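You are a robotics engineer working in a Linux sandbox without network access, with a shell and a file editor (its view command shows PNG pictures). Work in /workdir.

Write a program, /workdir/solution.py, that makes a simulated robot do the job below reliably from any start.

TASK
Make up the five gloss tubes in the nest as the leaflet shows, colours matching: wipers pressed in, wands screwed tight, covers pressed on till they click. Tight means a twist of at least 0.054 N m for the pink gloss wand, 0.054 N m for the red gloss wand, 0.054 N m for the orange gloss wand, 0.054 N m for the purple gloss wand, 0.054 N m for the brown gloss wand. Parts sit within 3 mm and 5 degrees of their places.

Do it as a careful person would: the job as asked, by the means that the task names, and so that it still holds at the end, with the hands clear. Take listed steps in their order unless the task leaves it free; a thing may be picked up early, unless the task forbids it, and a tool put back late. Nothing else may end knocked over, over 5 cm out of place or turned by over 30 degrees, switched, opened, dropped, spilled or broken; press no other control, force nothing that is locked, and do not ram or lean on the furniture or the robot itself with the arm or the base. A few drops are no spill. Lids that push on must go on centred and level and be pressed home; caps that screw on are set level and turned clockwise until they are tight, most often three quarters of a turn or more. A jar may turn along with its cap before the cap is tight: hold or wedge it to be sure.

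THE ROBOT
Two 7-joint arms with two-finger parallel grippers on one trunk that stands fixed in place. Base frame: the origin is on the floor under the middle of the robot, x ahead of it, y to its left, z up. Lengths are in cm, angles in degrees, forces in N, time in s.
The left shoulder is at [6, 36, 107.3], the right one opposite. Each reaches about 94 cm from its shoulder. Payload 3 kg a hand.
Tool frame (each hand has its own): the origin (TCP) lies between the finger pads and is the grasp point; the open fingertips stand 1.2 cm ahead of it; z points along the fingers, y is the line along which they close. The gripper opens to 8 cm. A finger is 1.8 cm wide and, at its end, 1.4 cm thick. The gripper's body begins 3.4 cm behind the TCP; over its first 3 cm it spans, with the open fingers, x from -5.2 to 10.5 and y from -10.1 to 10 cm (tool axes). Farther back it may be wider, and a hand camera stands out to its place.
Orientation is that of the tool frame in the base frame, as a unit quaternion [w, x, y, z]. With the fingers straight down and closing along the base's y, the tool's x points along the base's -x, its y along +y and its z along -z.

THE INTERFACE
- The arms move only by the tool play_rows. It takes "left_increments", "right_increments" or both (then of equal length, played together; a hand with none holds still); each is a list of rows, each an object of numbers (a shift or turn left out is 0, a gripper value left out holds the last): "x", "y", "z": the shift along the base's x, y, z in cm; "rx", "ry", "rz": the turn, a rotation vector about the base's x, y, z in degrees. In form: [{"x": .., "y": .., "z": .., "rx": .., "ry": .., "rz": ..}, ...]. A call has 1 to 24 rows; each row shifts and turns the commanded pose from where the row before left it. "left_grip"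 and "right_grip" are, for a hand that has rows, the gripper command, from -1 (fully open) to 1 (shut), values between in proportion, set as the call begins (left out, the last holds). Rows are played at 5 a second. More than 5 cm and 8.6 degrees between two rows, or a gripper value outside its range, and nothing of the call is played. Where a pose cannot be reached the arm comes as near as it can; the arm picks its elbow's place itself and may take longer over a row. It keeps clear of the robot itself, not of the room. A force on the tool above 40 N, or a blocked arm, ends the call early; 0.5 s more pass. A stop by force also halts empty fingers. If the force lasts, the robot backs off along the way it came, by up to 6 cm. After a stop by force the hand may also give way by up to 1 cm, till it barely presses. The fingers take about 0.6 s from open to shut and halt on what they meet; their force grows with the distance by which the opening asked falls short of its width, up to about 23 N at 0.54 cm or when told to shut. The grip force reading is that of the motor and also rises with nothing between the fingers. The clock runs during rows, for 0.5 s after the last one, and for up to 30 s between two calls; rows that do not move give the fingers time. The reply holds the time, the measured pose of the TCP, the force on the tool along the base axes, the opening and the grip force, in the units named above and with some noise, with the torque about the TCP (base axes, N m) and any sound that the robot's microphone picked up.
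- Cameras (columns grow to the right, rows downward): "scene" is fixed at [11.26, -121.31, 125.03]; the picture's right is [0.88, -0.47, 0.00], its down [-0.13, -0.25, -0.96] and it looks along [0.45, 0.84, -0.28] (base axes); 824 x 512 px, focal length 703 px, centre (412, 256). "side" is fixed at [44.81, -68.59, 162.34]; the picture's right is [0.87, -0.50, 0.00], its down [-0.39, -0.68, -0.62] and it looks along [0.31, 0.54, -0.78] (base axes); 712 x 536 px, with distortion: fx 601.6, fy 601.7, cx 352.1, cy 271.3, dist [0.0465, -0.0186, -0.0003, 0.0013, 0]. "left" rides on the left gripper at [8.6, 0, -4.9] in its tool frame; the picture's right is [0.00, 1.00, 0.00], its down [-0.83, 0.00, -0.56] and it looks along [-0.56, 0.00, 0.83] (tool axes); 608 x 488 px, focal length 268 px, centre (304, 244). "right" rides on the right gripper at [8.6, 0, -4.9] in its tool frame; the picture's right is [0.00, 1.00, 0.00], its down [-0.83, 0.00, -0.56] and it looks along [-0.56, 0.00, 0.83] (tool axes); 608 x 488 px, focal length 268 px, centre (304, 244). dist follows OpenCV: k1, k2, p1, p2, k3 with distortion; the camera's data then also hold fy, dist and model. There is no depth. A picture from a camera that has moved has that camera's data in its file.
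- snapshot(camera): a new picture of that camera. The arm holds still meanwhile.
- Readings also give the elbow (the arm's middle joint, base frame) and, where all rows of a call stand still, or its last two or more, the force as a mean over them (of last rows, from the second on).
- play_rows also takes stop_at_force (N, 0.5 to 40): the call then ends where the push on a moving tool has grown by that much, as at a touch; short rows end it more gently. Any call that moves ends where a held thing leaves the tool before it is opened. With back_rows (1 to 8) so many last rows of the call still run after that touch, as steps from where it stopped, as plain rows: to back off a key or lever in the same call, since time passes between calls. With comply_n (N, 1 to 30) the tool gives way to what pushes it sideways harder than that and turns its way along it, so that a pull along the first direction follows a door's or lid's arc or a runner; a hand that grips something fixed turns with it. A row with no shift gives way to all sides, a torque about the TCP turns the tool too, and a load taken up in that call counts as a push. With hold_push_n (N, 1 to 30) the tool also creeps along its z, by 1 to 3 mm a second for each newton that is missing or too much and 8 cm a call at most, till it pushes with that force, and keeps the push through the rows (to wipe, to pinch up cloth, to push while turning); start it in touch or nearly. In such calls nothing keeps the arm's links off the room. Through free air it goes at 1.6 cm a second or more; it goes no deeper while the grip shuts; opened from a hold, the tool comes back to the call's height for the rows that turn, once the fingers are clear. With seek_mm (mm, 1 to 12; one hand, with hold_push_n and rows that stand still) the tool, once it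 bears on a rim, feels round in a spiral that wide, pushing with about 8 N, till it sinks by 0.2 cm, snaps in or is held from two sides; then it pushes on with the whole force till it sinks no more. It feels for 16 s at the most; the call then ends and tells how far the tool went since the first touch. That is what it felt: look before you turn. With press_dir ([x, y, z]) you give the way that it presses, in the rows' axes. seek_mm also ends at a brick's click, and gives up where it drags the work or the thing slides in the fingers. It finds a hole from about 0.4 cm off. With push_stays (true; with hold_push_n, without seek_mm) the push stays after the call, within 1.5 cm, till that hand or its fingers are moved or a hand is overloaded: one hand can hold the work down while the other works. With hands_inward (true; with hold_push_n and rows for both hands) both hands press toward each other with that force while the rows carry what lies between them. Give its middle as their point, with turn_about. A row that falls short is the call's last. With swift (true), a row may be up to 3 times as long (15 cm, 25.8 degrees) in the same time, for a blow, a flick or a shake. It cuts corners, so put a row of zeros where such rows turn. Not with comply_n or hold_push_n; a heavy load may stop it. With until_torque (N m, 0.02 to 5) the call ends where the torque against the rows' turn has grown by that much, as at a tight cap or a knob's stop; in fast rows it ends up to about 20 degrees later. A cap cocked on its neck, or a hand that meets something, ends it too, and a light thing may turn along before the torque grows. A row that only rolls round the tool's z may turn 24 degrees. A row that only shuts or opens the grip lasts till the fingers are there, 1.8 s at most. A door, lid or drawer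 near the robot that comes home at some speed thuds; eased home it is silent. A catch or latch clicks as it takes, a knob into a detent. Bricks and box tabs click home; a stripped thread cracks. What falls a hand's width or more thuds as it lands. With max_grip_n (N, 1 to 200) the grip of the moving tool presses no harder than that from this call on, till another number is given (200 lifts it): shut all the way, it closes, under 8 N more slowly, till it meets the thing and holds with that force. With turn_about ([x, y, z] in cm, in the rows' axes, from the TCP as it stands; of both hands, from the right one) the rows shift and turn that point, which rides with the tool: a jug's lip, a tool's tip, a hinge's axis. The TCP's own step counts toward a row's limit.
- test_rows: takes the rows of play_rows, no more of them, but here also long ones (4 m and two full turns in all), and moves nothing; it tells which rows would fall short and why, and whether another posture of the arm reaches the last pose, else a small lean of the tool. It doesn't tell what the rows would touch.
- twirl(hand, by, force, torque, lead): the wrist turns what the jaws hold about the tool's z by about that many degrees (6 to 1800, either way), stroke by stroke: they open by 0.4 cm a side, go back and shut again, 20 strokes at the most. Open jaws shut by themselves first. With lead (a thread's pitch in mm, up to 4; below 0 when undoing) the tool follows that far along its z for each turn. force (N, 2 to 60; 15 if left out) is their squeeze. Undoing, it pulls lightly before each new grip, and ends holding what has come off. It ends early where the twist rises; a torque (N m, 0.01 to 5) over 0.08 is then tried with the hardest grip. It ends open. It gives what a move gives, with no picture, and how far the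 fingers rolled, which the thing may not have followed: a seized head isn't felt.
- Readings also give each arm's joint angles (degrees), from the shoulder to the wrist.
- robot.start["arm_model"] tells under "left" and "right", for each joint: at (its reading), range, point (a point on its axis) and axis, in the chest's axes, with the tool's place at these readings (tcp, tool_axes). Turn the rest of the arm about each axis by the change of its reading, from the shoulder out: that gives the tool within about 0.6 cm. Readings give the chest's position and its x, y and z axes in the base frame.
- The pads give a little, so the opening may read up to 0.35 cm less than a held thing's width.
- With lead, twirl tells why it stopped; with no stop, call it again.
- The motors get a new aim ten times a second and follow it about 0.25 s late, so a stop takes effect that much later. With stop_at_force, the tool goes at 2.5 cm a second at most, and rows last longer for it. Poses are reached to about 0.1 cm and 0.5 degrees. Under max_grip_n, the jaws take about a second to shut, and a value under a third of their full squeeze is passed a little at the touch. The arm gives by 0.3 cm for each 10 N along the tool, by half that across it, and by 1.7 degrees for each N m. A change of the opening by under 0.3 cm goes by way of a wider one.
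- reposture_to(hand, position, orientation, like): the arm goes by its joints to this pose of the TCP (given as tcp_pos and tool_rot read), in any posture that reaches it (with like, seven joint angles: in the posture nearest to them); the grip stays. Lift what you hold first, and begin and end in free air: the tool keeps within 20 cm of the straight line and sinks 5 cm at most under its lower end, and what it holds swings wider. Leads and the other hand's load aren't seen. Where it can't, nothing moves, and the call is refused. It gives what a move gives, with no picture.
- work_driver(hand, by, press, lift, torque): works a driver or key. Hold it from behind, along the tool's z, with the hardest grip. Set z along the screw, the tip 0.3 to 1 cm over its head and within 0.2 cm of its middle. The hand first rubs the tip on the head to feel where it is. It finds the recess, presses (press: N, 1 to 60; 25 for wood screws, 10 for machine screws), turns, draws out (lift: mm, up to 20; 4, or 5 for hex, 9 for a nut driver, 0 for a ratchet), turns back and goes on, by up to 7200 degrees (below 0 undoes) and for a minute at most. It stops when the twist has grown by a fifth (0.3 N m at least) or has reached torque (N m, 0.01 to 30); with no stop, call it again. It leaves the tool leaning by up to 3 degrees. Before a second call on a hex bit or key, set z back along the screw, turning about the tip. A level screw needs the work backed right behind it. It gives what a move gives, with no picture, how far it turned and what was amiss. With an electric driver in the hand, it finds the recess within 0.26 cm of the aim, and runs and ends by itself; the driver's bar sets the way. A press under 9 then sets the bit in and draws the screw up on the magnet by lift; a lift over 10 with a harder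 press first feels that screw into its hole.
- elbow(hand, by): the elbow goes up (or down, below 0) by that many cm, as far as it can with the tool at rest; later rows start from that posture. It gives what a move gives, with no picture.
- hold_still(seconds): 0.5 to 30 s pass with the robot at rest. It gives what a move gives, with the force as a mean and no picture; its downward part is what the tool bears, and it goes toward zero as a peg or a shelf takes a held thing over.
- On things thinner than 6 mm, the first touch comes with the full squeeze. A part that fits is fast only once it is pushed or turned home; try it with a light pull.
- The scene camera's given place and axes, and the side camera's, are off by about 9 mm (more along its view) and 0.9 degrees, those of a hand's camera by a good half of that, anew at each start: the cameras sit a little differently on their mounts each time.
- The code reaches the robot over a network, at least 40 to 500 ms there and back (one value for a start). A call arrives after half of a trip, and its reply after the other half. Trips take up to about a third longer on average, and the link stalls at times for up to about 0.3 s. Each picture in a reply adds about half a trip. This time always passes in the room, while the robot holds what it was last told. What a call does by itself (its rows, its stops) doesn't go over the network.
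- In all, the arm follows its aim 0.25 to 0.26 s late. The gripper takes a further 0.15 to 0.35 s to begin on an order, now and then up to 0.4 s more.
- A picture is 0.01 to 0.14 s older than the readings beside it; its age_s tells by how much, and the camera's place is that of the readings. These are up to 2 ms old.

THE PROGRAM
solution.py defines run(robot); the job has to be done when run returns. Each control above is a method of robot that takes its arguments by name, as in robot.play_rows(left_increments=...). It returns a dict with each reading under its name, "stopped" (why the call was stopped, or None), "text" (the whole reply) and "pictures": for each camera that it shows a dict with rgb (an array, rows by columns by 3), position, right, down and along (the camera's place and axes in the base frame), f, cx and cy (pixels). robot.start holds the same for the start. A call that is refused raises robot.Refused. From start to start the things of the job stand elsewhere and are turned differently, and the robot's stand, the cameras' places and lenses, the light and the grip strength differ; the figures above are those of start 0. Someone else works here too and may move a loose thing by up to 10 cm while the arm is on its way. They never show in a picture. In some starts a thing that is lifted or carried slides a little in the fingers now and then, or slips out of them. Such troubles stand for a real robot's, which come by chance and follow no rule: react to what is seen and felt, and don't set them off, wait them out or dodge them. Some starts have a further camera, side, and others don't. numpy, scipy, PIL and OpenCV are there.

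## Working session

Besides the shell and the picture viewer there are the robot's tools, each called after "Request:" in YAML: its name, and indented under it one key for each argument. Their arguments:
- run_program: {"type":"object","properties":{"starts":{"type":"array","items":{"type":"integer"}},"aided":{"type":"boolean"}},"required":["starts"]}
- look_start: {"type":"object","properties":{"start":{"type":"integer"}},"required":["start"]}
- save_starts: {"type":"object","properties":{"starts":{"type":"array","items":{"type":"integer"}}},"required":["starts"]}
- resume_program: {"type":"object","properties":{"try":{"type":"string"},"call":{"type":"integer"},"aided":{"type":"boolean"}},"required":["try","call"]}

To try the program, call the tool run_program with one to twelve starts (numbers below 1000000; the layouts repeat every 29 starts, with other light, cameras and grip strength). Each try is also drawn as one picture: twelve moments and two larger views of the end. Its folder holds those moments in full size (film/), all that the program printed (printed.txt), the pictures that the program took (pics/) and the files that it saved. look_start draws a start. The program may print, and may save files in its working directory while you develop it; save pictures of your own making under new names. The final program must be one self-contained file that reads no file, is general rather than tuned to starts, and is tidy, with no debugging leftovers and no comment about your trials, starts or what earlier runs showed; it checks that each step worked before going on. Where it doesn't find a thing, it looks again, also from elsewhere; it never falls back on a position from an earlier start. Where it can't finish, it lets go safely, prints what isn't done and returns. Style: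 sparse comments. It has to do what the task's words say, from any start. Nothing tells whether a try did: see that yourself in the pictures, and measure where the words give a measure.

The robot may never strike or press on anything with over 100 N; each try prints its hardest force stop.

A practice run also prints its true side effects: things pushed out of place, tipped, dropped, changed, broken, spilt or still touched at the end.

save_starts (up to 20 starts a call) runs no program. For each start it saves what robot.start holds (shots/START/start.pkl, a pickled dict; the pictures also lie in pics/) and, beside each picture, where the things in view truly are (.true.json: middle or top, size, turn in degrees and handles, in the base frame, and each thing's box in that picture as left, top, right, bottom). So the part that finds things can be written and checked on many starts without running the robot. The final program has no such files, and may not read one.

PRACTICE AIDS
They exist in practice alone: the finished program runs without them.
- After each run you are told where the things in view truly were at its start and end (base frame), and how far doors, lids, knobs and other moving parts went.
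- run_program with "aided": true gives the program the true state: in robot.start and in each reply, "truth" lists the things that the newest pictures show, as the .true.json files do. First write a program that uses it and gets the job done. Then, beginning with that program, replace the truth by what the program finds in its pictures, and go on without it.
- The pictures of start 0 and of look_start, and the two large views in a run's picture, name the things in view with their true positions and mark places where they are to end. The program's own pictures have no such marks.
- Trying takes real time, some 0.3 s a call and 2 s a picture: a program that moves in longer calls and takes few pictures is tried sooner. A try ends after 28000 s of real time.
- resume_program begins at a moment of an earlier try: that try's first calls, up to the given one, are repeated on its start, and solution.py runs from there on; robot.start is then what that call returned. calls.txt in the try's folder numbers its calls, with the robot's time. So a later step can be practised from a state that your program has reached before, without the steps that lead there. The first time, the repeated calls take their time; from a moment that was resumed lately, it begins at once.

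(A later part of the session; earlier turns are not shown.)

```bash
cd /workdir && cat src/70_job.py
```

```text
# ---------------------------------------------------------------- the job

NUDGES = [(0, 0)] * 3 + [(0.1, 0), (-0.1, 0), (0, 0.1), (0, -0.1), (0.22, 0), (-0.22, 0), (0.36, 0), (-0.36, 0)]
TIGHT_NM = 0.054
TRIES, FAILURES = 12, 5  # the most for one part; a slip is no failure
EASY, STAGE = 3, 50  # the cost of a grasp in the open, and of one more grasp
CLEAR = 0.15  # a place to put a part down is planned this far above the board
GIVE = 0.07  # how far the hand backs off after a touch


class Job(Cell):
    most_room = math.inf  # around the hand; less is left for a part that cannot be had otherwise

    def spares(self, kind, slot):
        colour = "white" if kind is WIPER else list(COLOURS)[slot]
        return [part for part in self.others() if part.kind is kind and part.colour == colour and part.slot is None]

    def plan(self, part, target, slot=None, source=None, pinch=None):
        """The best single grasp that takes the part, or the part as if it were at the source, to the target."""
        kind, lying = part.kind, replace(part, pose=source or part.pose)
        opening = min(round(breadth(kind, pinch) + JAW_GAP, 1), WIDEST)
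        here, there = self.obstacles(part), self.obstacles(part, *self.column(slot))

        def crowded(tool, obstacles):
            return crowding(tool, opening, obstacles, self.most_room)

        def leaving(tool):
            return way_out(lying, tool, crowded, here, Box(self.board, *WAND_RACK))

        def arriving(tool):
            fingers_on_neck = kind is WIPER and slot is not None and abs(tool.lean) > 22
            return math.inf if fingers_on_neck else crowded(tool, there)

        taken = replace(part, pose=pinched(kind, lying.pose, pinch))
        plan = best_plan(self.arms, taken, pinched(kind, target, pinch), opening,
                         lambda tool: leaving(tool)[0], arriving, self.ceiling)
        return plan and replace(plan, pinch=pinch, way=leaving(plan.tools[0])[1])

    def free_places(self, part, yaw, lean):
        """Poses with this yaw and lean in which the part has room on the board."""
        raised = [box for box in self.obstacles(part) if box.corners()[:, 2].max() > self.board.pos[2] + 0.1]
        turned = part.centred((0, 0, 0), yaw, lean).pose
        turned = turned.raised(CLEAR - turned.out(part.kind.corners)[:, 2].min())
        axis = turned.out(np.linspace(0, part.kind.length, 5)[:, None] * UP)
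        for xs, ys in itertools.product(((-11, -9, -7), (10, 12)), ((-4, 0, 4), (-14, -11, -8), (8, 11, 14))):
            spots = self.board.out([(x, y, 0) for x in xs for y in ys])
            room = np.min([box.distance(spots[:, None] + axis) for box in raised], (0, 2))
            if room.max() > 2.2:
                yield turned.shifted(spots[room.argmax()])

    def remoteness(self, part, pose, slot, limit=math.inf):
        """The cost of going on from a pose: by fitting the part, else by standing it up, else by just taking it."""
        standing = self.free_places(part, pose.yaw, upright_enough(part.kind, pose.lean))
        stages = [[self.place(slot, part.kind.seat)], standing, [pose]]
        for stage, targets in enumerate(stages):
            for target in targets if STAGE * stage < limit and (stage, part.kind) != (1, WAND) else ():
                plan = self.plan(part, target, None if stage else slot, pose)
                if plan:
                    return plan.cost + STAGE * stage
        return STAGE * len(stages)

    def plan_stopover(self, part, slot, pinch):
        """A way to put the part down where it is a stage nearer to being fitted."""
        kind, lean = part.kind, part.pose.lean
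        if not self.plan(part, part.pose, pinch=pinch):
            return None
        if pinch:
            leans = {lean: lean}  # as it is let go, and as it settles
        elif abs(lean) > 150:
            leans = {abs(lean) - 65: 90}
        elif kind is WIPER:
            leans = {upright_enough(kind, lean): 0, lean: lean}
        else:
            leans = {rest: rest for rest in [0] * (kind is not WAND) + [90] * (abs(lean) > 25 or kind is WAND)}
        best, least = None, self.remoteness(part, part.pose, slot) // STAGE * STAGE
        for let_go, settled in leans.items():
            for heading in range(0, 360, 45) if let_go else (0,):
                for stop in self.free_places(part, self.board.yaw + heading, let_go):
                    cost = self.remoteness(part, Pose(stop.pos - CLEAR * UP, stop.yaw, settled), slot, least)
                    first = cost < least and self.plan(part, stop, pinch=pinch)
                    if first and first.cost + cost < least:
                        best, least = first, first.cost + cost
        return best

    def easiest(self, kind, slot):
        """The cost, the part and the plan, if there is one, of filling the slot with one grasp."""
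        plans = [(self.plan(part, self.place(slot, kind.seat), slot), part) for part in self.spares(kind, slot)]
        return min(((plan.cost if plan else math.inf, part, plan) for plan, part in plans),
                   key=lambda choice: choice[0], default=(0, None, None))

    def choose(self, kind, slot, makeshift):
        """A part for the slot, a plan that the arm can follow, and whether that ends in the slot."""
        for _ in range(12):
            _, part, direct = self.easiest(kind, slot)
            if not part:
                raise Setback("it was not found")
            shaft = self.place(slot, 0).out(np.arange(10)[:, None] * UP)
            if any(box.distance(shaft).min() < 1 for other in self.others(part, *self.column(slot)) for box in other.boxes()):
                raise Setback("another part lies in the way")
            stopovers = (self.plan_stopover(part, slot, pinch) for pinch in [None] + pinches(part, self.board) * makeshift)
            plan = direct or next(filter(None, stopovers), None)
            if not plan:
                break
            self.make_room(plan.arm)
            beyond = [tool for tool in plan.tools if not self.route(plan.arm, tool)]
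            if not beyond:
                return part, plan, bool(direct)
            plan.arm.barred += beyond
        raise Setback("no hand can get at it")

    def measure(self, part, views):
        """Corrects the part's pose from close pictures; tells whether it is now known well enough to be fitted."""
        blockers = self.blockers(part)
        fit = fit_part(part, views, blockers, freedom_of(part), (min(0.35, part.kind.length / 5), 0.15, 0.08, 0.08))
        score = likeness(fit, views, blockers)
        if score < SEEN or np.linalg.norm(fit.middle - part.middle) > 0.8:
            part.pose = None
            raise Setback("it is no longer where it was")
        part.pose = fit.pose
        return score > 0.6 or part.kind is WIPER or abs(wrap(fit.pose.lean, 90)) < 8

    def pick(self, part, plan):
        arm, kind = plan.arm, part.kind
        sure = self.measure(part, self.look_over(arm, plan.tools[0].shifted(plan.way), part.middle, plan.opening,
                                                 all_round=plan.way.any() or not part.pose.plumb))
        source, part.pose = facing_like(kind, pinched(kind, part.pose, plan.pinch), plan.source.yaw), None
        tool = source.carrier(plan.held)
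        entry = tool.shifted(plan.way)
        arm.move(entry.at_height(arm.pose.pos[2]))
        stages = [(entry.raised(0.6), 0.5)] + [(entry.raised(0.1), 0.2)] * bool(plan.way.any()) + [(tool, 0.2)]
        if any(arm.feel(goal, 5, step) for goal, step in stages) and np.linalg.norm(arm.pose.pos - tool.pos) > 0.3:
            arm.barred.append(tool)
            arm.move(arm.pose.raised(0.1), entry.at_height(arm.pose.pos[2] + 0.1), step=0.4)
            raise Setback("the fingers met something")
        if kind is WIPER:
            arm.settle(tool.at_height(max(tool.pos[2], arm.aim[2])), plan.held.pos)
        arm.grasp(10 if plan.pinch else 200)
        if not (0.3 if plan.pinch else kind.width - 0.5) < arm.opening < breadth(kind, plan.pinch) + 0.15:
            arm.barred.append(tool)
            arm.jaws(plan.opening + 0.3)
            arm.move(entry.raised(0.1), step=0.4)
            raise Setback("the fingers did not close on it")
        part.pose, arm.pinch = source, plan.pinch
        arm.load, arm.held = part, Pose(arm.pose.into(source.pos) * (1, 0, 1), 0, source.lean - arm.pose.lean)
        arm.move(tool.raised(0.2), entry.raised(0.2), entry.raised(1.2), step=0.4)
        arm.move(self.flying(arm, entry), step=1.5)
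        if not sure:
            part.pose = next(self.free_places(part, source.yaw, source.lean), source)
            raise Setback("it has to be put down to be seen clearly")

    def let_go(self, arm):
        part, arm.load = arm.load, None
        part.pose = arm.pose.carrying(arm.held)
        arm.jaws(max(part.kind.width, arm.opening) + JAW_GAP)
        self.rise(arm)

    def carry(self, arm, target):
        """Takes the load over the target, and looks whether it has slid in the fingers."""
        part, tool = arm.load, target.carrier(arm.held)
        if part.kind is WIPER or arm.pinch:
            self.hover(arm, tool)
        else:
            arm.held = pose_in_hand(part, arm.held, self.look_over(arm, tool, target.pos))

    def put_down(self, arm, target):
        self.carry(arm, target)
        part, tool = arm.load, target.carrier(arm.held)
        if arm.feel(tool.raised(1.8), 4, 0.4):
            raise Setback("the place to put it down is taken")
        if not arm.feel(tool.raised(-0.5), 2.5, 0.1) and arm.pose.pos[2] > tool.pos[2] + 0.3:
            arm.barred.append(tool)
            raise Setback(f"the {arm.name} arm fell short")
        self.let_go(arm)
        part.pose = target.raised(-CLEAR)

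    @staticmethod
    def lower(arm, tool, kind):
        """Lowers the load through the mouth of its slot; tells whether it went in."""
        depth = kind.mouth - kind.seat
        over = tool.raised(depth + 0.25)
        if arm.feel(over.raised(0.55), kind.push, 0.5) or arm.feel(over, kind.push, 0.2):
            return False
        arm.settle(over, arm.held.pos)
        stages = [(depth - 0.4, 0.06)] + [(0.4, 0.3)] * (depth > 1) + [(-0.3, 0.1)]
        touched, last = any(arm.feel(tool.raised(height), kind.push, step) for height, step in stages), depth
        while touched and 0.2 < arm.pose.pos[2] - tool.pos[2] < last - 0.1:
            last = arm.pose.pos[2] - tool.pos[2]
            touched = arm.feel(arm.pose.at_height(tool.pos[2] - 0.3), kind.push + 2, 0.15)
        return arm.pose.pos[2] - tool.pos[2] < min(0.4 * depth, 0.8)

    def insert(self, part, slot, plan):
        arm, kind, seat = plan.arm, part.kind, plan.target
        self.carry(arm, seat)
        for nudge in NUDGES:
            tool = Pose(seat.out((*nudge, 0)), seat.yaw).carrier(arm.held)
            if self.lower(arm, tool, kind):
                self.let_go(arm)
                part.pose, part.slot = self.place(slot, kind.seat), slot
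                return
            arm.move(arm.pose.at_height(max(arm.pose.pos[2], tool.pos[2] + kind.mouth - kind.seat) + 0.7), step=0.5)
        raise Setback("it would not go in")

    def bring(self, kind, slot, makeshift):
        """Sets a part of this kind into the slot, by way of stopovers if one grasp cannot."""
        for _ in range(5):
            part, plan, direct = self.choose(kind, slot, makeshift)
            self.pick(part, plan)
            for arm in self.arms:
                arm.heard = ""
            if direct:
                self.insert(part, slot, plan)
                return
            self.put_down(plan.arm, plan.target)
            if plan.pinch or plan.target.lean % 90:
                part.pose = None
                self.search()
        raise Setback("it could not be stood up")

    def stand_over(self, part, height, opening):
        """Brings an upright hand over a part in the nest; gives the arm and its pose at that height in the slot."""
        obstacles, spot = self.obstacles(*self.column(part.slot)), self.place(part.slot, height).pos
        tools = [(arm, Pose(spot, arm.pose.yaw + turn)) for arm in self.arms for turn in range(0, 360, 30)]

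        def cost(arm, tool):
            return arm.strain(tool) + crowding(tool, opening, obstacles) + len(arm.between(arm.pose, tool)) / 10

        for arm, tool in sorted(tools, key=lambda pair: cost(*pair))[:6]:
            if self.fly(arm, self.flying(arm, tool), opening):
                return arm, tool
        raise Setback("no hand gets over it")

    def press(self, part, force):
        """Presses on the part's top with shut fingers; gives how far it stands proud."""
        arm, tool = self.stand_over(part, part.kind.home + part.kind.length + 1.2, 0.0)
        arm.jaws(0)
        arm.feel(tool.raised(-1.0), force, 0.12)
        proud = arm.pose.pos[2] - tool.pos[2] - GIVE
        self.rise(arm)
        return proud

    @staticmethod
    def is_tight(arm, grip):
        """Turns the cap on a little, and feels whether it resists."""
        slack = arm.twist()
        arm.jaws(0, grip)
        for _ in range(7):
            arm.play([np.array([0, 0, 0, 0, 0, -1.1])] * 2 + STILL)
            tight = arm.twist() - slack > 1.6 * TIGHT_NM
            if tight:
                break
        arm.jaws(WAND.width + JAW_GAP)
        return tight

    def screw(self, part):
        arm, tool = self.stand_over(part, WAND.seat + WAND.length - 0.5, WAND.width + JAW_GAP)
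        if arm.feel(tool.raised(1.0), 5, 0.4) or arm.feel(tool, 5, 0.3):
            raise Setback("the fingers met something")
        for grip in (16, 19, 22, 25):
            arm.twirl(900)
            tight = self.is_tight(arm, grip)
            if tight:
                break
            arm.move(tool.raised(-0.2))
        self.rise(arm)
        return tight

    def snapped(self):
        return any(word in arm.heard for arm in self.arms for word in ("snap", "click"))

    def fasten(self, part):
        """Screws or presses the part home, and checks its height."""
        kind = part.kind
        if kind is WAND and not self.screw(part):
            raise Setback("it does not get tight")
        for force in (8, 18, 28):
            proud = self.press(part, force)
            if abs(proud) < 0.25 and (kind in (TUBE, WAND) or self.snapped()):
                part.pose, part.fast = self.place(part.slot, kind.home), True
                return
            if abs(proud) > 0.6:
                break
        raise Setback("it does not go home")

    def put_back(self, arm):
        """Frees the hand: its load goes where it came from, or else to a free place."""
        part, now = arm.load, arm.pose.carrying(arm.held)
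        for target in [part.pose, *self.free_places(part, now.yaw, now.lean)]:
            if arm.load:
                with suppress(Setback):
                    self.put_down(arm, target)
        if arm.load:
            raise Setback(f"the {part} could not be put back")
        part.pose = None

    def clear_hands(self):
        for arm in self.arms:
            with suppress(Setback):
                self.rise(arm)
            if arm.load:
                self.put_back(arm)
        for arm in self.arms:
            self.park(arm)

    def fit_all(self, kind):
        level, failures, self.most_room = KINDS.index(kind), [0] * len(POCKETS), math.inf
        awkward_first = sorted(reversed(range(len(POCKETS))), key=lambda slot: -max(self.easiest(kind, slot)[0], EASY))
        for slot in awkward_first * TRIES:
            if sum(part.fast for part in self.column(slot)) == level and failures[slot] < FAILURES:
                self.most_room = math.inf if failures[slot] < 2 else 0.15
                try:
                    if len(self.column(slot)) == level:
                        self.bring(kind, slot, makeshift=failures[slot] > 0)
                    self.fasten(self.column(slot)[-1])
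                except Setback as setback:
                    print(f"{list(COLOURS)[slot]} {kind.name}: {setback}")
                    failures[slot] += not isinstance(setback, Slip)
                    self.clear_hands()
                    self.search()

    def inspect(self):
        views = self.survey()
        for part in self.others():
            if part.fast and part.kind in (TUBE, COVER):
                part.fast = self.shown(part, views)

    def work(self):
        self.identify(self.find_board())
        if not all(part.pose for part in self.parts):
            self.search()
        for kind in KINDS:
            self.fit_all(kind)
        self.inspect()

    def finish(self):
        for arm in self.arms if self.board else ():
            with suppress(Setback):
                if arm.load:
                    arm.feel(arm.pose.at_height(self.board.pos[2]), 3, 0.3)
                    self.let_go(arm)
                self.park(arm)
        undone = [f"{colour} {kind.name}" for slot, colour in enumerate(COLOURS) for kind in KINDS
                  if not any(part.fast and part.kind is kind for part in self.column(slot))]
        print(f"Not done: {', '.join(undone)}." if undone else "All five tubes are made up.")


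def run(robot):
    job = Job(robot)
    try:
        job.work()
    except Exception as error:  # whatever it was, the hands still have to let go
        print(f"Stopped: {error!r}")
    job.finish()
```

```bash
cd /workdir && python dev/endpics.py 047 -5 90,380 160,608 3; cat src/20_arm.py; cat dev/r338_head.py; cat dev/x_tail.py; cat dev/tail.py
```

```text
# ---------------------------------------------------------------- pictures

class View:
    """A hand camera's picture; mount is the correction to the camera's stated place."""

    def __init__(self, picture, arm):
        self.arm, self.tool, self.opening = arm, arm.pose, arm.opening
        self.light = (picture["rgb"].astype(np.float32) / 255) ** 2.2
        self.size = np.array(self.light.shape[1::-1])
        self.focal = picture["f"]
        self.centre = np.array([picture["cx"], picture["cy"]]) - 0.5
        self.stated_eye = np.array(picture["position"], float)
        self.stated_axes = np.array([picture[k] for k in ("right", "down", "along")], float).T
        self.latest = {}
        self.set_mount(arm.mount)

    def set_mount(self, mount):
        self.eye = self.stated_eye + self.stated_axes @ mount[:3]
        self.axes = self.stated_axes @ turn_matrix(mount[3:])

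    def from_hand(self):
        """The same picture, with the tool's frame as the world."""
        view = copy.copy(self)
        view.eye, view.axes, view.tool = self.tool.into(self.eye), self.tool.axes.T @ self.axes, ORIGIN
        return view

    def project(self, points):
        local = (points - self.eye) @ self.axes
        return local[..., :2] / np.maximum(local[..., 2:], 0.3) * self.focal + self.centre

    def shows(self, points, blockers=(), margin=3):
        pixels = self.project(points)
        seen = ((pixels > margin) & (pixels < self.size - 1 - margin)).all(-1)
        seen &= (points - self.eye) @ self.axes[:, 2] > 2
        for box in finger_boxes(self.tool, self.opening, 0.12) + list(blockers):
            seen[seen] = ~box.hides(self.eye, points[seen])
        return seen

    def sample(self, pixels, image=None):
        grid = np.atleast_3d(pixels[None] if pixels.ndim == 2 else pixels).astype(np.float32)
        image = self.light if image is None else image
        values = cv2.remap(image, grid, None, cv2.INTER_LINEAR, borderMode=cv2.BORDER_REPLICATE)
        return values[0] if pixels.ndim == 2 else values

    def profiles(self, pixels, normals, reach, image=None):
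        """The values along each normal, with their offsets in pixels."""
        offsets = np.arange(-reach - 2, reach + 2.01, 0.25)
        return offsets, self.sample(pixels[:, None] + offsets[:, None] * normals[:, None], image)

    def hsv(self):
        balanced = cv2.GaussianBlur(self.light, (3, 3), 0.6) / self.arm.white + 0.004
        return cv2.cvtColor(balanced.astype(np.float32), cv2.COLOR_RGB2HSV)

    def hsv_at(self, points):
        columns, rows = np.clip(np.round(self.project(points)), 0, self.size - 1).astype(int).T
        return self.hsv[rows, columns].T

    def mask(self, shade):
        return tint(cv2.split(self.hsv), shade)

    def silhouette(self, part):
        """An image that falls by 1 or more across the part's outline."""
        if str(part) not in self.latest:
            if part.kind is WIPER:
                image = 3 * np.log(self.hsv[..., 2] * (1 - self.hsv[..., 1]) + 0.05)
            else:
                image = self.mask(COLOURS[part.colour])
            if part.kind is COVER:
                image = cv2.morphologyEx(np.maximum(image, self.mask(GOLD)), cv2.MORPH_CLOSE, np.ones((3, 3)))
            self.latest = {str(part): image}
        return self.latest[str(part)]


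def tint(hsv, shade):
    """How much the colours look like the shade, from 0 to 1."""
    middle, spread, least = shade
    return ramp(np.abs(wrap(hsv[0] - middle)) / spread, 1.3, 0.8) * ramp(hsv[1] - least, -0.1, 0.1)


def slope(profiles):
    return ndimage.gaussian_filter1d(profiles, 2.4, axis=1, order=1, mode="nearest") * 4


def peaks(offsets, strength, preference=1.0):
    """Offset and height of the best local maximum in each row."""
    crest = np.zeros(strength.shape, bool)
    crest[:, 8:-8] = ((strength >= np.roll(strength, 1, 1)) & (strength > np.roll(strength, -1, 1)))[:, 8:-8]
    rows = np.arange(len(strength))
    best = np.clip(np.argmax(strength * crest * preference, 1), 1, len(offsets) - 2)
    before, at, after = (strength[rows, best + k] for k in (-1, 0, 1))
    fine = np.clip((before - after) / (2 * (before - 2 * at + after) - 1e-12), -1, 1)
    return offsets[best] + 0.25 * fine, at * crest[rows, best], best


# ---------------------------------------------------------------- the arms
# A tool's pose has z from the fingertips to the wrist and the camera on its -x side.

HAND = [((-2.0, -10.2, 3.4), (2.0, 10.2, 11)), ((-3.3, -4, 7), (3.3, 4, 11)), ((2, -1.6, 4.5), (5.3, 1.6, 8.5)),
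        ((-10.5, -1.6, 4.4), (-6.5, 1.6, 8.2)), ((-6.5, -1, 6), (-2, 1, 9))]
CAMERA = (-8.6, 0, 4.9)
WRIST = ((-6, -9, 11), (6, 9, 27))
STILL = [np.zeros(6)]
JAW_GAP, WIDEST = 0.9, 8.0
THREAD_LEAD_MM = 2.8


class Setback(Exception):
    """A step did not work; it may be tried again."""


class Slip(Setback):
    """A part that was properly held has left the fingers."""


def finger_boxes(tool, opening, grow=0.0):
    boxes = []
    for side in (-1, 1):
        for half, inner, outer, low, high in ((0.9, 0.0, 1.45, -1.2, 1.2), (1.05, 0.6, 2.6, 1.2, 3.8)):
            boxes.append(Box(tool, (-half - grow, side * (opening / 2 + inner - grow), low - grow),
                             (half + grow, side * (opening / 2 + outer + grow), high + grow)))
    return boxes


@functools.lru_cache(maxsize=None)
def hand_skin(opening):
    """Points on the hand in its own frame, and the room to leave around each."""
    groups = [(box.skin(0.5), 0.1) for box in finger_boxes(ORIGIN, opening)]
    groups += [(Box(ORIGIN, *shape).skin(1.1), 0.6) for shape in HAND] + [(Box(ORIGIN, *WRIST).skin(3), 1.5)]
    return np.concatenate([skin for skin, _ in groups]), np.concatenate([[room] * len(skin) for skin, room in groups])


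def crowding(tool, opening, obstacles, most_room=math.inf):
    """Zero for a hand in the open, infinite for one that would touch."""
    skin, room = hand_skin(opening)
    points, room, total = tool.out(skin), np.minimum(room, most_room), 0.0
    for box in obstacles:
        near = np.flatnonzero(np.abs(points[:, 2] - box.pose.pos[2]) < np.abs(box.pose.axes[2]) @ box.half + 2.7)
        if len(near) and box.distance(tool.pos) < 32:
            gap = (box.distance(points[near]) - room[near]).min()
            if gap < 0:
                return math.inf
            total += max(0.0, 1.2 - gap) ** 2
    return total


class Arm:
    def __init__(self, robot, name, readings):
        self.robot, self.name, self.readings = robot, name, readings
        self.side = 1 if name == "left" else -1
        self.shoulder = np.add(readings["chest position"], readings["arm_model"][name]["point"][0])
        self.rest = Pose(self.shoulder + (32, 14 * self.side, 3), -20 * self.side)
        self.posture = list(readings[name + "_joint angles"])
        self.mount, self.white = np.zeros(6), np.ones(3)
        self.load = self.held = self.pinch = None
        self.heard, self.barred = "", []
        self.aim, self.aim_axes, self.samples = self.pose.pos, self.axes, 1

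    def call(self, control, **arguments):
        try:
            reply = getattr(self.robot, control)(**arguments)
        except self.robot.Refused as refusal:
            raise Setback(f"{control} was refused: {refusal}") from refusal
        self.readings.update(reply)
        self.heard += " ".join(line for line in reply["text"].splitlines() if line.startswith("heard"))
        return reply

    @property
    def opening(self):
        return self.readings[self.name + "_opening"]

    @property
    def axes(self):
        w, x, y, z = self.readings[self.name + "_tool_rot"]
        return Rotation.from_quat([x, y, z, w]).as_matrix() @ FINGERS_DOWN

    @property
    def pose(self):
        axes = self.axes
        return Pose(self.readings[self.name + "_tcp_pos"], math.degrees(math.atan2(-axes[0, 1], axes[1, 1])),
                    math.degrees(math.atan2(-axes[2, 0], axes[2, 2])))

    def easy_yaw(self, pose):
        """The yaw that would put the last joint in the middle of its range."""
        dx, dy, _ = pose.out(10 * UP) - self.shoulder
        return math.degrees(math.atan2(dy, dx)) - 45 * self.side

    def strain(self, pose, rise=0.0):
        """Zero for an easy pose, infinite for one out of reach; the worst on the way up by rise."""
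        (x, y, low), (ax, ay, az) = (pose.out(20.7 * UP) - self.shoulder).tolist(), pose.axes[:, 2].tolist()
        twist, worst = abs(wrap(pose.yaw - self.easy_yaw(pose))), 0.0
        beside_other_arm = math.hypot(x, y + 2 * self.shoulder[1]) < 19
        for z in (low, low + rise / 2, low + rise):
            reach, along = math.hypot(x, y, z), x * ax + y * ay + z * az
            stretch = math.hypot(along, math.sqrt(abs(reach ** 2 - along ** 2)) - 8.8)
            if not 24 < stretch < 70.6 or twist > 152 or beside_other_arm:
                return math.inf
            bent_back = max(-along / reach - 0.8, 0)
            worst = max(worst, (max(stretch - 65, 0) / 4) ** 2 + max(34 - stretch, 0) / 10 + 10 * bent_back)
        return worst + twist / 500 + max(twist - 115, 0) / 37

    def is_barred(self, pose):
        """Whether the pose is like one that has proved out of reach."""
        return any(np.linalg.norm(pose.out(10 * UP) - bad.out(10 * UP)) < 1.5 and abs(wrap(pose.yaw - bad.yaw)) < 40
                   for bad in self.barred)

    def between(self, start, goal, step=4.0, turn=8.0):
        """Poses up to the goal, turning the way round that the wrist can follow."""
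        first, last = (np.r_[pose.pos, self.easy_yaw(pose) + wrap(pose.yaw - self.easy_yaw(pose)), pose.lean]
                       for pose in (start, goal))
        way = last - first
        count = max(1, math.ceil(np.linalg.norm(way[:3]) / step), math.ceil(np.linalg.norm(way[3:]) / turn))
        return [Pose(values[:3], *values[3:]) for values in np.linspace(first, last, count + 1)[1:]]

    def rows_through(self, poses, step=4.0, turn=8.0):
        rows, pos, axes = [], self.aim, self.aim_axes
        for start, goal in zip([self.pose, *poses], poses):
            for pose in self.between(start, goal, step, turn):
                swing = turn_between(axes, pose.axes)
                swing *= min(1.0, 1.06 * turn / (np.linalg.norm(swing) + 1e-9))
                rows.append(np.r_[pose.pos - pos, swing])
                pos, axes = pose.pos, turn_matrix(swing) @ axes
        return rows

    def increments(self, rows):
        return {self.name + "_increments": [dict(zip(("x", "y", "z", "rx", "ry", "rz"), row.tolist())) for row in rows]}

    def track(self, rows=None):
        """Estimates the commanded pose, about which the measured one scatters; without rows, from scratch."""
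        for row in rows or []:
            self.aim, self.aim_axes = self.aim + row[:3], turn_matrix(row[3:]) @ self.aim_axes
        miss, swing = self.pose.pos - self.aim, turn_between(self.aim_axes, self.axes)
        if rows is None or np.linalg.norm(miss) > 0.45 or np.linalg.norm(swing) > 2:
            self.samples = 0
        if not self.samples or np.any(rows):
            self.samples = min(self.samples + 1, 5)
            self.aim, self.aim_axes = self.aim + miss / self.samples, turn_matrix(swing / self.samples) @ self.aim_axes

    def can_follow(self, poses):
        for scale in itertools.count(1):
            rows = self.rows_through(poses, 4.0 * scale, 8.0 * scale)
            if len(rows) <= 24:
                return "fall short" not in self.call("test_rows", **self.increments(rows))["text"]

    def play(self, rows, width=None, **options):
        """Plays the rows; tells whether they ran to their end."""
        if width is not None:
            options[self.name + "_grip"] = float(1 - 2 * min(width, WIDEST) / WIDEST)
        for first in range(0, len(rows), 24):
            batch = rows[first:first + 24]
            stopped = self.call("play_rows", **self.increments(batch), **options)["stopped"]
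            self.track(None if stopped else batch)
            if self.load and self.opening < 0.3:
                self.load.pose, self.load = None, None
                raise (Setback if self.pinch else Slip)("it slipped out of the fingers")
            if stopped:
                return False
        return True

    def move(self, *poses, step=4.0, **options):
        if not self.play(self.rows_through(poses, step) + STILL * 2, **options):
            raise Setback(f"the {self.name} arm was stopped: {self.readings['stopped']}")
        if np.linalg.norm(self.pose.pos - poses[-1].pos) > 1.0:
            raise Setback(f"the {self.name} arm fell short")

    def settle(self, goal, point):
        """Takes up the pose anew until the arm's scatter leaves this point of the tool where it should be."""
        for attempt in range(10):
            if np.linalg.norm((self.pose.out(point) - goal.out(point)) * (1, 1, 0.5)) < 0.06 + 0.005 * attempt:
                break
            self.move(goal.shifted((0.1, 0.1, 0.2)), goal)

    def feel(self, goal, force, step):
        """Goes toward the goal until a touch; tells whether there was one."""
        return not self.play(self.rows_through([goal], step) + STILL, stop_at_force=force)

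    def twirl(self, by):
        self.call("twirl", hand=self.name, by=by, force=15, torque=0.08, lead=math.copysign(THREAD_LEAD_MM, by))
        self.track()

    def twist(self):
        """The torque about the vertical, as a mean."""
        readings = [self.call("hold_still", seconds=0.5)[self.name + "_torque"][2] for _ in range(3)]
        return float(np.mean(readings))

    def reposture(self):
        x, y, z, w = Rotation.from_matrix(self.rest.axes @ FINGERS_DOWN).as_quat().tolist()
        with suppress(Setback):
            self.call("reposture_to", hand=self.name, position=self.rest.pos.tolist(), orientation=[w, x, y, z],
                      like=self.posture)
            self.track()

    def jaws(self, width, force=200):
        self.play(STILL * 6, width, max_grip_n=force)

    def grasp(self, force):
        """Shuts softly, so that thin rims do not bite into the pads, and then squeezes."""
        self.jaws(0, 7)
        self.jaws(None, force)

    def look(self):
        return View(self.call("snapshot", camera=self.name)["pictures"][self.name], self)


_AM = {'left': {'at': [5.4, -0.32, 2.24, 122.86, 0.01, 57.45, 7.66], 'range': [[-164.0, 164.0], [-99.0, 99.0], [-164.0, 164.0], [6.0, 174.0], [-164.0, 164.0], [-33.0, 179.0], [-209.0, 119.0]], 'point': [[6.0, 36.0, 0.0], [6.0, 36.0, 0.0], [5.83, 36.02, 31.6], [14.0, 34.92, 31.64], [50.49, 30.03, 17.94], [50.49, 30.03, 17.94], [59.21, 28.86, 7.24]], 'axis': [[0.0, 0.0, -1.0], [0.0941, 0.9956, 0.0], [0.0055, -0.0005, -1.0], [0.133, 0.9911, 0.0002], [-0.8355, 0.112, 0.5379], [0.1329, 0.9911, 0.0], [-0.0001, 0.0, 1.0]], 'slides': [False, False, False, False, False, False, False], 'tcp': [59.21, 28.86, -2.76], 'tool_axes': [[-1.0, -0.0004, -0.0001], [-0.0004, 1.0, 0.0], [0.0001, 0.0, -1.0]]}, 'right': {'at':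 [7.8, -19.13, 8.55, 132.77, 3.05, 66.19, 14.64], 'range': [[-164.0, 164.0], [-99.0, 99.0], [-164.0, 164.0], [6.0, 174.0], [-164.0, 164.0], [-33.0, 179.0], [-209.0, 119.0]], 'point': [[6.0, -36.0, 0.0], [6.0, -36.0, 0.0], [-4.26, -37.41, 29.85], [3.21, -35.14, 32.53], [40.31, -24.99, 24.57], [40.31, -24.99, 24.57], [48.82, -22.76, 13.87]], 'axis': [[0.0, 0.0, 1.0], [-0.1357, 0.9907, 0.0], [-0.3247, -0.0445, 0.9448], [-0.2735, 0.9607, -0.0487], [0.8852, 0.2315, -0.4036], [-0.253, 0.9675, 0.0], [0.0001, 0.0, -1.0]], 'slides': [False, False, False, False, False, False, False], 'tcp': [48.82, -22.76, 3.87], 'tool_axes': [[-1.0, -0.0003, -0.0001], [-0.0003, 1.0, 0.0], [0.0001, 0.0, -1.0]]}}
_run2 = run
def run(robot):
    robot.start.setdefault('arm_model', _AM)
    _run2(robot)
_STATE = (([55.41622425518625, -0.9175139067426774, 75.84586869631461], 0.031431945220224376), [([-0.4833676603859722, 0.12636257622296493, 0.12481647674668615, -0.25288370865827275, 0.2752081784330837, -0.2678553808039349], [0.17149870594342548, 0.16232799829506295, 0.1313905213393417], [5.4, -0.3, 2.2, 122.9, 0.0, 57.5, 7.7]), ([-0.013292298627694052, -0.0006114407181115711, -0.7476800596470945, 0.01577263344974423, 0.3284908829549502, 0.10940629517772832], [0.15784639752272403, 0.1417558458520145, 0.11111442364898383], [7.8, -19.1, 8.6, 132.8, 3.1, 66.2, 14.6])], [([50.62591293781917, 9.069490166823037, 75.86874564051683], 3.4508114676266266, 0.0), ([50.23814444680917, -10.327295695375025, 75.86382685592025], 83.07138224992379, 0.0), ([44.727464999572504, 5.059811185188501, 75.85109363067627], 54.11023973640856, 0.0), ([40.22340155776715, -4.153327940215636, 75.84767614623553], 51.672409835138346, 0.0), ([43.79786574961484, 0.48002771647177434, 75.83941368983648], 23.96245862974871, 0.0), ([45.40004232819324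, 28.57699574514641, 77.04586869631461], 0.031431945220224376, 0.0), ([50.40004157581322, 28.579738699680824, 77.04586869631461], 0.031431945220224376, 0.0), ([55.40004082343321, 28.58248165421524, 77.04586869631461], 0.031431945220224376, 0.0), ([60.40004007105319, 28.58522460874965, 77.04586869631461], 0.031431945220224376, 0.0), ([65.40003931867318, 28.587967563284067, 77.04586869631461], 0.031431945220224376, 0.0), ([60.423023272596616, -22.419307202520645, 76.33481561041711], 0.0, 0.0), ([45.44400000950233, -22.43914835514353, 76.33420415557607], 0.0, 0.0), ([65.41661564736717, -22.421878698011874, 76.33686732201222], 0.0, 0.0), ([50.44899805274434, -22.436970657983718, 76.34210302380339], 0.0, 0.0), ([55.437854986626576, -22.42732362986498, 76.33477774473955], 0.0, 0.0), ([40.50106105574601, -9.766140470694904, 75.84109718251436], 0.0, 0.0), ([64.82021152601722, -2.6251061381220553, 75.84023685509337], 0.0, 0.0), ([56.91991612127324, -17.42953296831462, 75.83722475909912], 0.0, 0.0), ([46.60778801971742, -14.718388664523705, 75.83570787582697], 0.0, 0.0), ([54.92020058047443, -27.344064501349195, 75.8415590998526], 0.0, 0.0)])
def _restore(self):
    _JOB[0] = self
    b, arms, parts = _STATE
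    self.board = Pose(*b)
    for a, (m, w, q) in zip(self.arms, arms): a.mount, a.white, a.posture = np.array(m), np.array(w), q
    for p, q in zip(self.parts, parts): p.pose = Pose(*q)
    for i, slot in ((0, 0), (1, 1), (2, 2), (3, 3), (4, 4), (5, 4), (6, 3)):
        p = self.parts[i]; p.slot, p.fast = slot, True; p.pose = self.place(slot, p.kind.home)
    return self.arms[0], self.parts[7]
def _show(a, tag):
    a.look(); R = a.readings
    t = min((t for t in R['truth'] if t['name'] == 'wiper'), key=lambda t: np.linalg.norm(a.pose.pos - t['centre']))
    print(tag, R['time'], 'o', a.opening, 'g', R['left_grasp_force'], 'F', R['left_force'], 'wiper', a.pose.into(t['centre']), t['tilt'], t['yaw'])
def _lift(self, a, part):
    a.load, a.held = part, Pose(a.pose.into(part.pose.pos) * (1, 0, 1), 0, -a.pose.lean)
    tool = a.pose; a.move(tool.raised(1.2), step=.4); self.rise(a)
    return Plan(0, a, a.held, part.pose, Pose(self.place(2, WIPER.seat).pos, -90), 2.2)
def _work(self):
    a, part = _restore(self); tool = a.pose
    a.jaws(2.2); pull = unit(np.multiply(a.readings['left_mean force'], (1, 1, 0)))
    axis = np.cross(UP, -pull) if _PEEL else tool.axes[:, 1]
    about = (-1.0 * pull - 1.2 * UP).tolist()
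    for n in _NS:
        a.play([np.r_[0, 0, 0, axis * math.copysign(1.5, n)]] * abs(n) + STILL * 2, turn_about=about); _show(a, f"{n} {a.readings['left_mean force']}")
Job.finish = lambda self: None


# ======== development wrappers
import pickle as _pk, time as _time, traceback as _tb
np.set_printoptions(precision=2, suppress=True, linewidth=200)
_LOG, _EV, _N, _CTX, _TRUTH, _OUT = [], [], [0], [''], {}, open('trace.txt', 'w')
def _say(*a):
    print(*a, file=_OUT); _OUT.flush()
_call = Arm.call
def _c(self, control, **k):
    _N[0] += 1
    r = _call(self, control, **k)
    _loads = [str(a.load) for a in _JOB[0].arms]
    for t in r.get('truth') or []:
        n = t['name'].replace(' gloss', '')
        if n != 'wiper':
            o = _TRUTH.get(n); _TRUTH[n] = t
            if o and n not in _loads and (np.abs(np.subtract(o['centre'], t['centre'])).max() > .25 or abs(o.get('tilt', 0) - t.get('tilt', 0)) > 4):
                _say(f"!MOVED #{_N[0]} {n} {o['centre']} {o['tilt']} -> {t['centre']} {t['tilt']}")
    W = [t for t in r.get('truth') or [] if t['name'] == 'wiper']
    if W:
        t = min(W, key=lambda t: np.linalg.norm(self.pose.pos - t['centre']))
        _TRUTH.pop('white wiper', None)
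        if self.load and np.linalg.norm(self.pose.pos - t['centre']) < 2.3: _TRUTH['white wiper'] = t
    if control == 'snapshot':
        p = dict(r['pictures'][k['camera']]); p['rgb'] = cv2.imencode('.png', p['rgb'])[1]
        j = _JOB[0]
        _LOG.append(dict(p, cam=k['camera'], tag=_CTX[0], n=_N[0], mount=self.mount.copy(), white=self.white.copy(),
                         board=j.board and (j.board.pos, j.board.yaw),
                         held=self.load and (str(self.load), self.held.pos, self.held.lean),
                         parts=[(str(q), q.pose and (q.pose.pos, q.pose.yaw, q.pose.lean), q.slot) for q in j.parts],
                         readings={a: b for a, b in self.readings.items() if a not in ('pictures', 'text')}))
        _say(f'   #{_N[0]} pic {len(_LOG) - 1}')
    elif control == 'hold_still':
        _say(f'   #{_N[0]} still', self.readings[self.name + '_torque'])
    elif control == 'test_rows':
        if 'short' in r['text']: _say(f'   #{_N[0]} test', r['text'][:200])
    else:
        h = self.name; R = self.readings
        extra = [l for l in r['text'].split('\n') if not l.startswith(('left_', 'right_', 'chest', 'time')) and 'joints allow' not in l]
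        opts = {a: b for a, b in k.items() if 'incr' not in a and a != 'hand'}
        inh = ''
        if self.load and str(self.load) in _TRUTH:
            t = _TRUTH[str(self.load)]; inh = f"inhand {self.pose.into(t['centre']) - self.held.out(UP * self.load.kind.length / 2)} tilt {t['tilt']}"
        _say(f"   #{_N[0]} t{R['time']} {h[0]} {control[:5]} {len(k.get(h + '_increments', []))} {list(opts.values())} {self.pose.pos} {self.pose.yaw:.1f} {self.pose.lean:.1f} F{R[h + '_force']} M{R.get(h + '_mean force')} T{R[h + '_torque'][2]} o{self.opening}", *extra, inh)
    return r
Arm.call = _c
_JOB = [None]
def _wrap(cls, name):
    f = getattr(cls, name)
    def g(self, *a, **k):
        _JOB[0] = self
        old = _CTX[0]; _CTX[0] = name + ' ' + ' '.join(str(x) for x in a if isinstance(x, (Part, int)))
        d = ''
        for x in a:
            if isinstance(x, Plan):
                s, t = x.source.carrier(x.held), x.target.carrier(x.held)
                d = f'{x.arm.name} skew {x.pinch and round(x.pinch[0])} cost {x.cost:.1f} from {s.pos} {s.yaw:.0f} {s.lean:.0f} to {t.pos} {t.yaw:.0f} {t.lean:.0f}'
        if name not in ('measure', 'choose', 'fasten'): _say(f'>{_CTX[0]} {d}')
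        before = a[0].pose if name == 'measure' else None
        lost = [p for p in self.parts if not p.pose]
        try:
            r = f(self, *a, **k)
        except Setback as e:
            _say(f'!{_CTX[0]}: {e}'); raise
        finally:
            _CTX[0] = old
        if name == 'measure':
            p = a[0]; t = _TRUTH.get(str(p))
            _say(f'=measure {p} {r} agree {agreement(p, a[1], self.blockers(p, *a[2:])):.2f} at {p.pose.pos} {p.pose.yaw:.1f} {p.pose.lean:.1f} moved {p.pose.pos - before.pos} {p.pose.yaw - before.yaw:.1f}', f"err {p.pose.out(UP * p.kind.length / 2) - t['centre']}" if t else '')
        if name in ('press', 'screw', 'sight'): _say(f'={name} {np.round(np.float64(r), 2)}')
        if name == 'identify':
            for p in lost: _say('=', p, p.pose and f'{self.board.into(p.pose.pos)} {p.pose.yaw:.0f} {p.pose.lean:.0f}')
        return r
    setattr(cls, name, g)
for _n in 'work find_board survey identify search pick insert put_down press screw measure plan_stopover put_back inspect choose fasten'.split():
    if hasattr(Job, _n): _wrap(Job, _n)
_pih = pose_in_hand
def pose_in_hand(part, held, views):
    r = _pih(part, held, views)
    if r is not held: _say(f'!SLID {part} {held.into(r.pos)} {r.lean - held.lean:.1f}')
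    return r
_work = Job.work
def _w(self):
    try:
        _work(self)
    except Exception:
        _tb.print_exc(file=_OUT); raise
Job.work = _w
_run = run
def run(robot):
    try:
        _run(robot)
    except Exception:
        _tb.print_exc(file=_OUT); print(_tb.format_exc()[-200:])
    print('fast', ''.join(str(sum(p.fast for p in _JOB[0].column(s))) for s in range(5)), 'cpu', round(_time.process_time()))
    _OUT.flush(); _pk.dump(_LOG, open('log.pkl', 'wb'))
```

View /workdir/view/end.png

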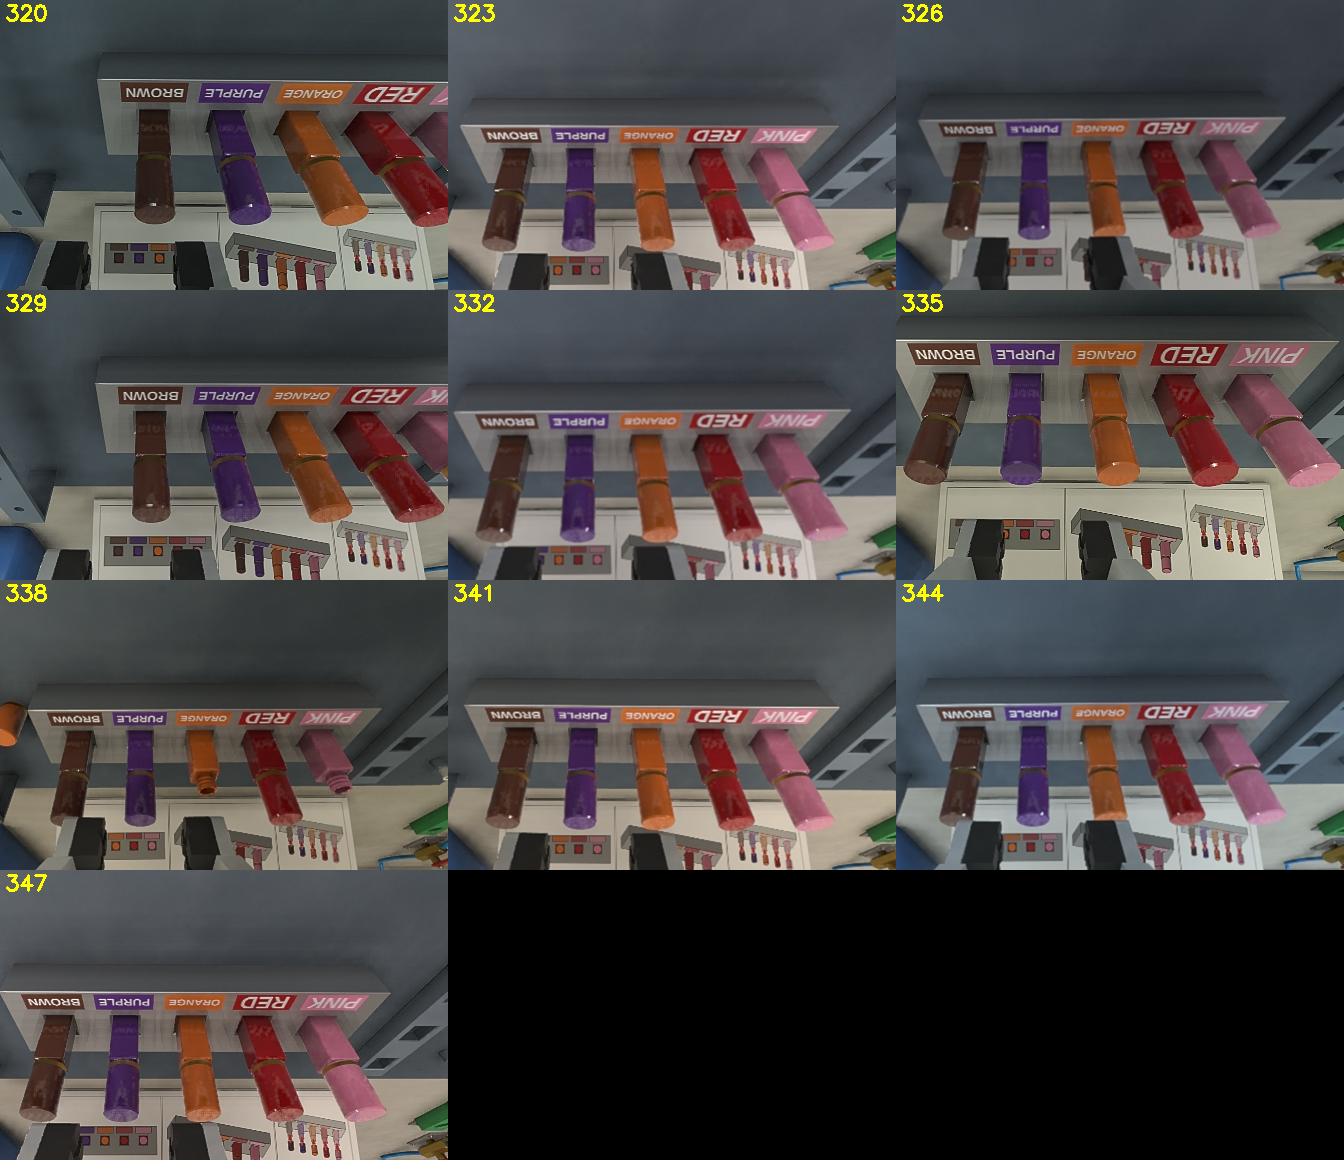

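```bash
cd /workdir && ls; ls tries | tail -30; sed -n 312,326p tries/047_start338/calls.txt | cut -c1-300; cat dev/t_338.py | head -30; grep -n "WIPER" src/15_parts.py
```

```text
dev
pics
runs
shots
solution.py
src
start0
trace.txt
view
exec(open('/workdir/dev/off.py').read())
import os
st=pickle.load(open('shots/338/start.pkl','rb'))
r=_R(); r.start=st; j=Job(r)
def views_of(run,lo,hi):
    out=[]
    for f in sorted(glob.glob(f'runs/{run}/pics/*.json'),key=lambda f:int(os.path.basename(f).split('_')[0])):
        n,cam=os.path.basename(f)[:-5].split('_'); n=int(n)
        if not lo<=n<=hi or cam not in('left','right'): continue
        p=json.load(open(f)); p['rgb']=cv2.imread(f[:-4]+'png')[...,::-1].copy()
        C=np.array([p[k] for k in('right','down','along')]).T
        T=C@np.array([[0,1,0],[-.829,0,-.559],[-.559,0,.829]])
        pos=np.array(p['position'])-T@[8.6,0,-4.9]; x,y,z,w=Rotation.from_matrix(T).as_quat()
        a=[a for a in j.arms if a.name==cam][0]
        a.readings.update({cam+'_tcp_pos':pos,cam+'_tool_rot':[w,x,y,z],cam+'_opening':3.0})
        v=View(p,a); v.rgb=p['rgb']; v.n=n; out.append(v)
    return out
V=views_of('047_start338',1,62); print([v.n for v in V])
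j.board,sh=calibrate(V[4:],guess_board(V)); balance_white(V[4:],j.board); print(j.board.pos,j.board.yaw,sh)
j.identify(V[4:]); print([(a.mount.tolist(),a.white.tolist()) for a in j.arms]); open('dev/r338_head.py','a').write('_STATE = '+repr(((j.board.pos.tolist(),j.board.yaw),[(a.mount.tolist(),a.white.tolist(),a.posture) for a in j.arms],[(p.pose.pos.tolist(),p.pose.yaw,p.pose.lean) for p in j.parts]))+'\n')
53:WIPER = Kind("wiper", [cylinder(0.47, 0, 1.0), cylinder(0.65, 1.0, 1.15)], rims=(0.66, 0.43), leans=(0, 81, 180),
60:KINDS = (TUBE, WIPER, WAND, COVER)ls: cannot access 'tries': No such file or directory
sed: can't read tries/047_start338/calls.txt: No such file or directory
```

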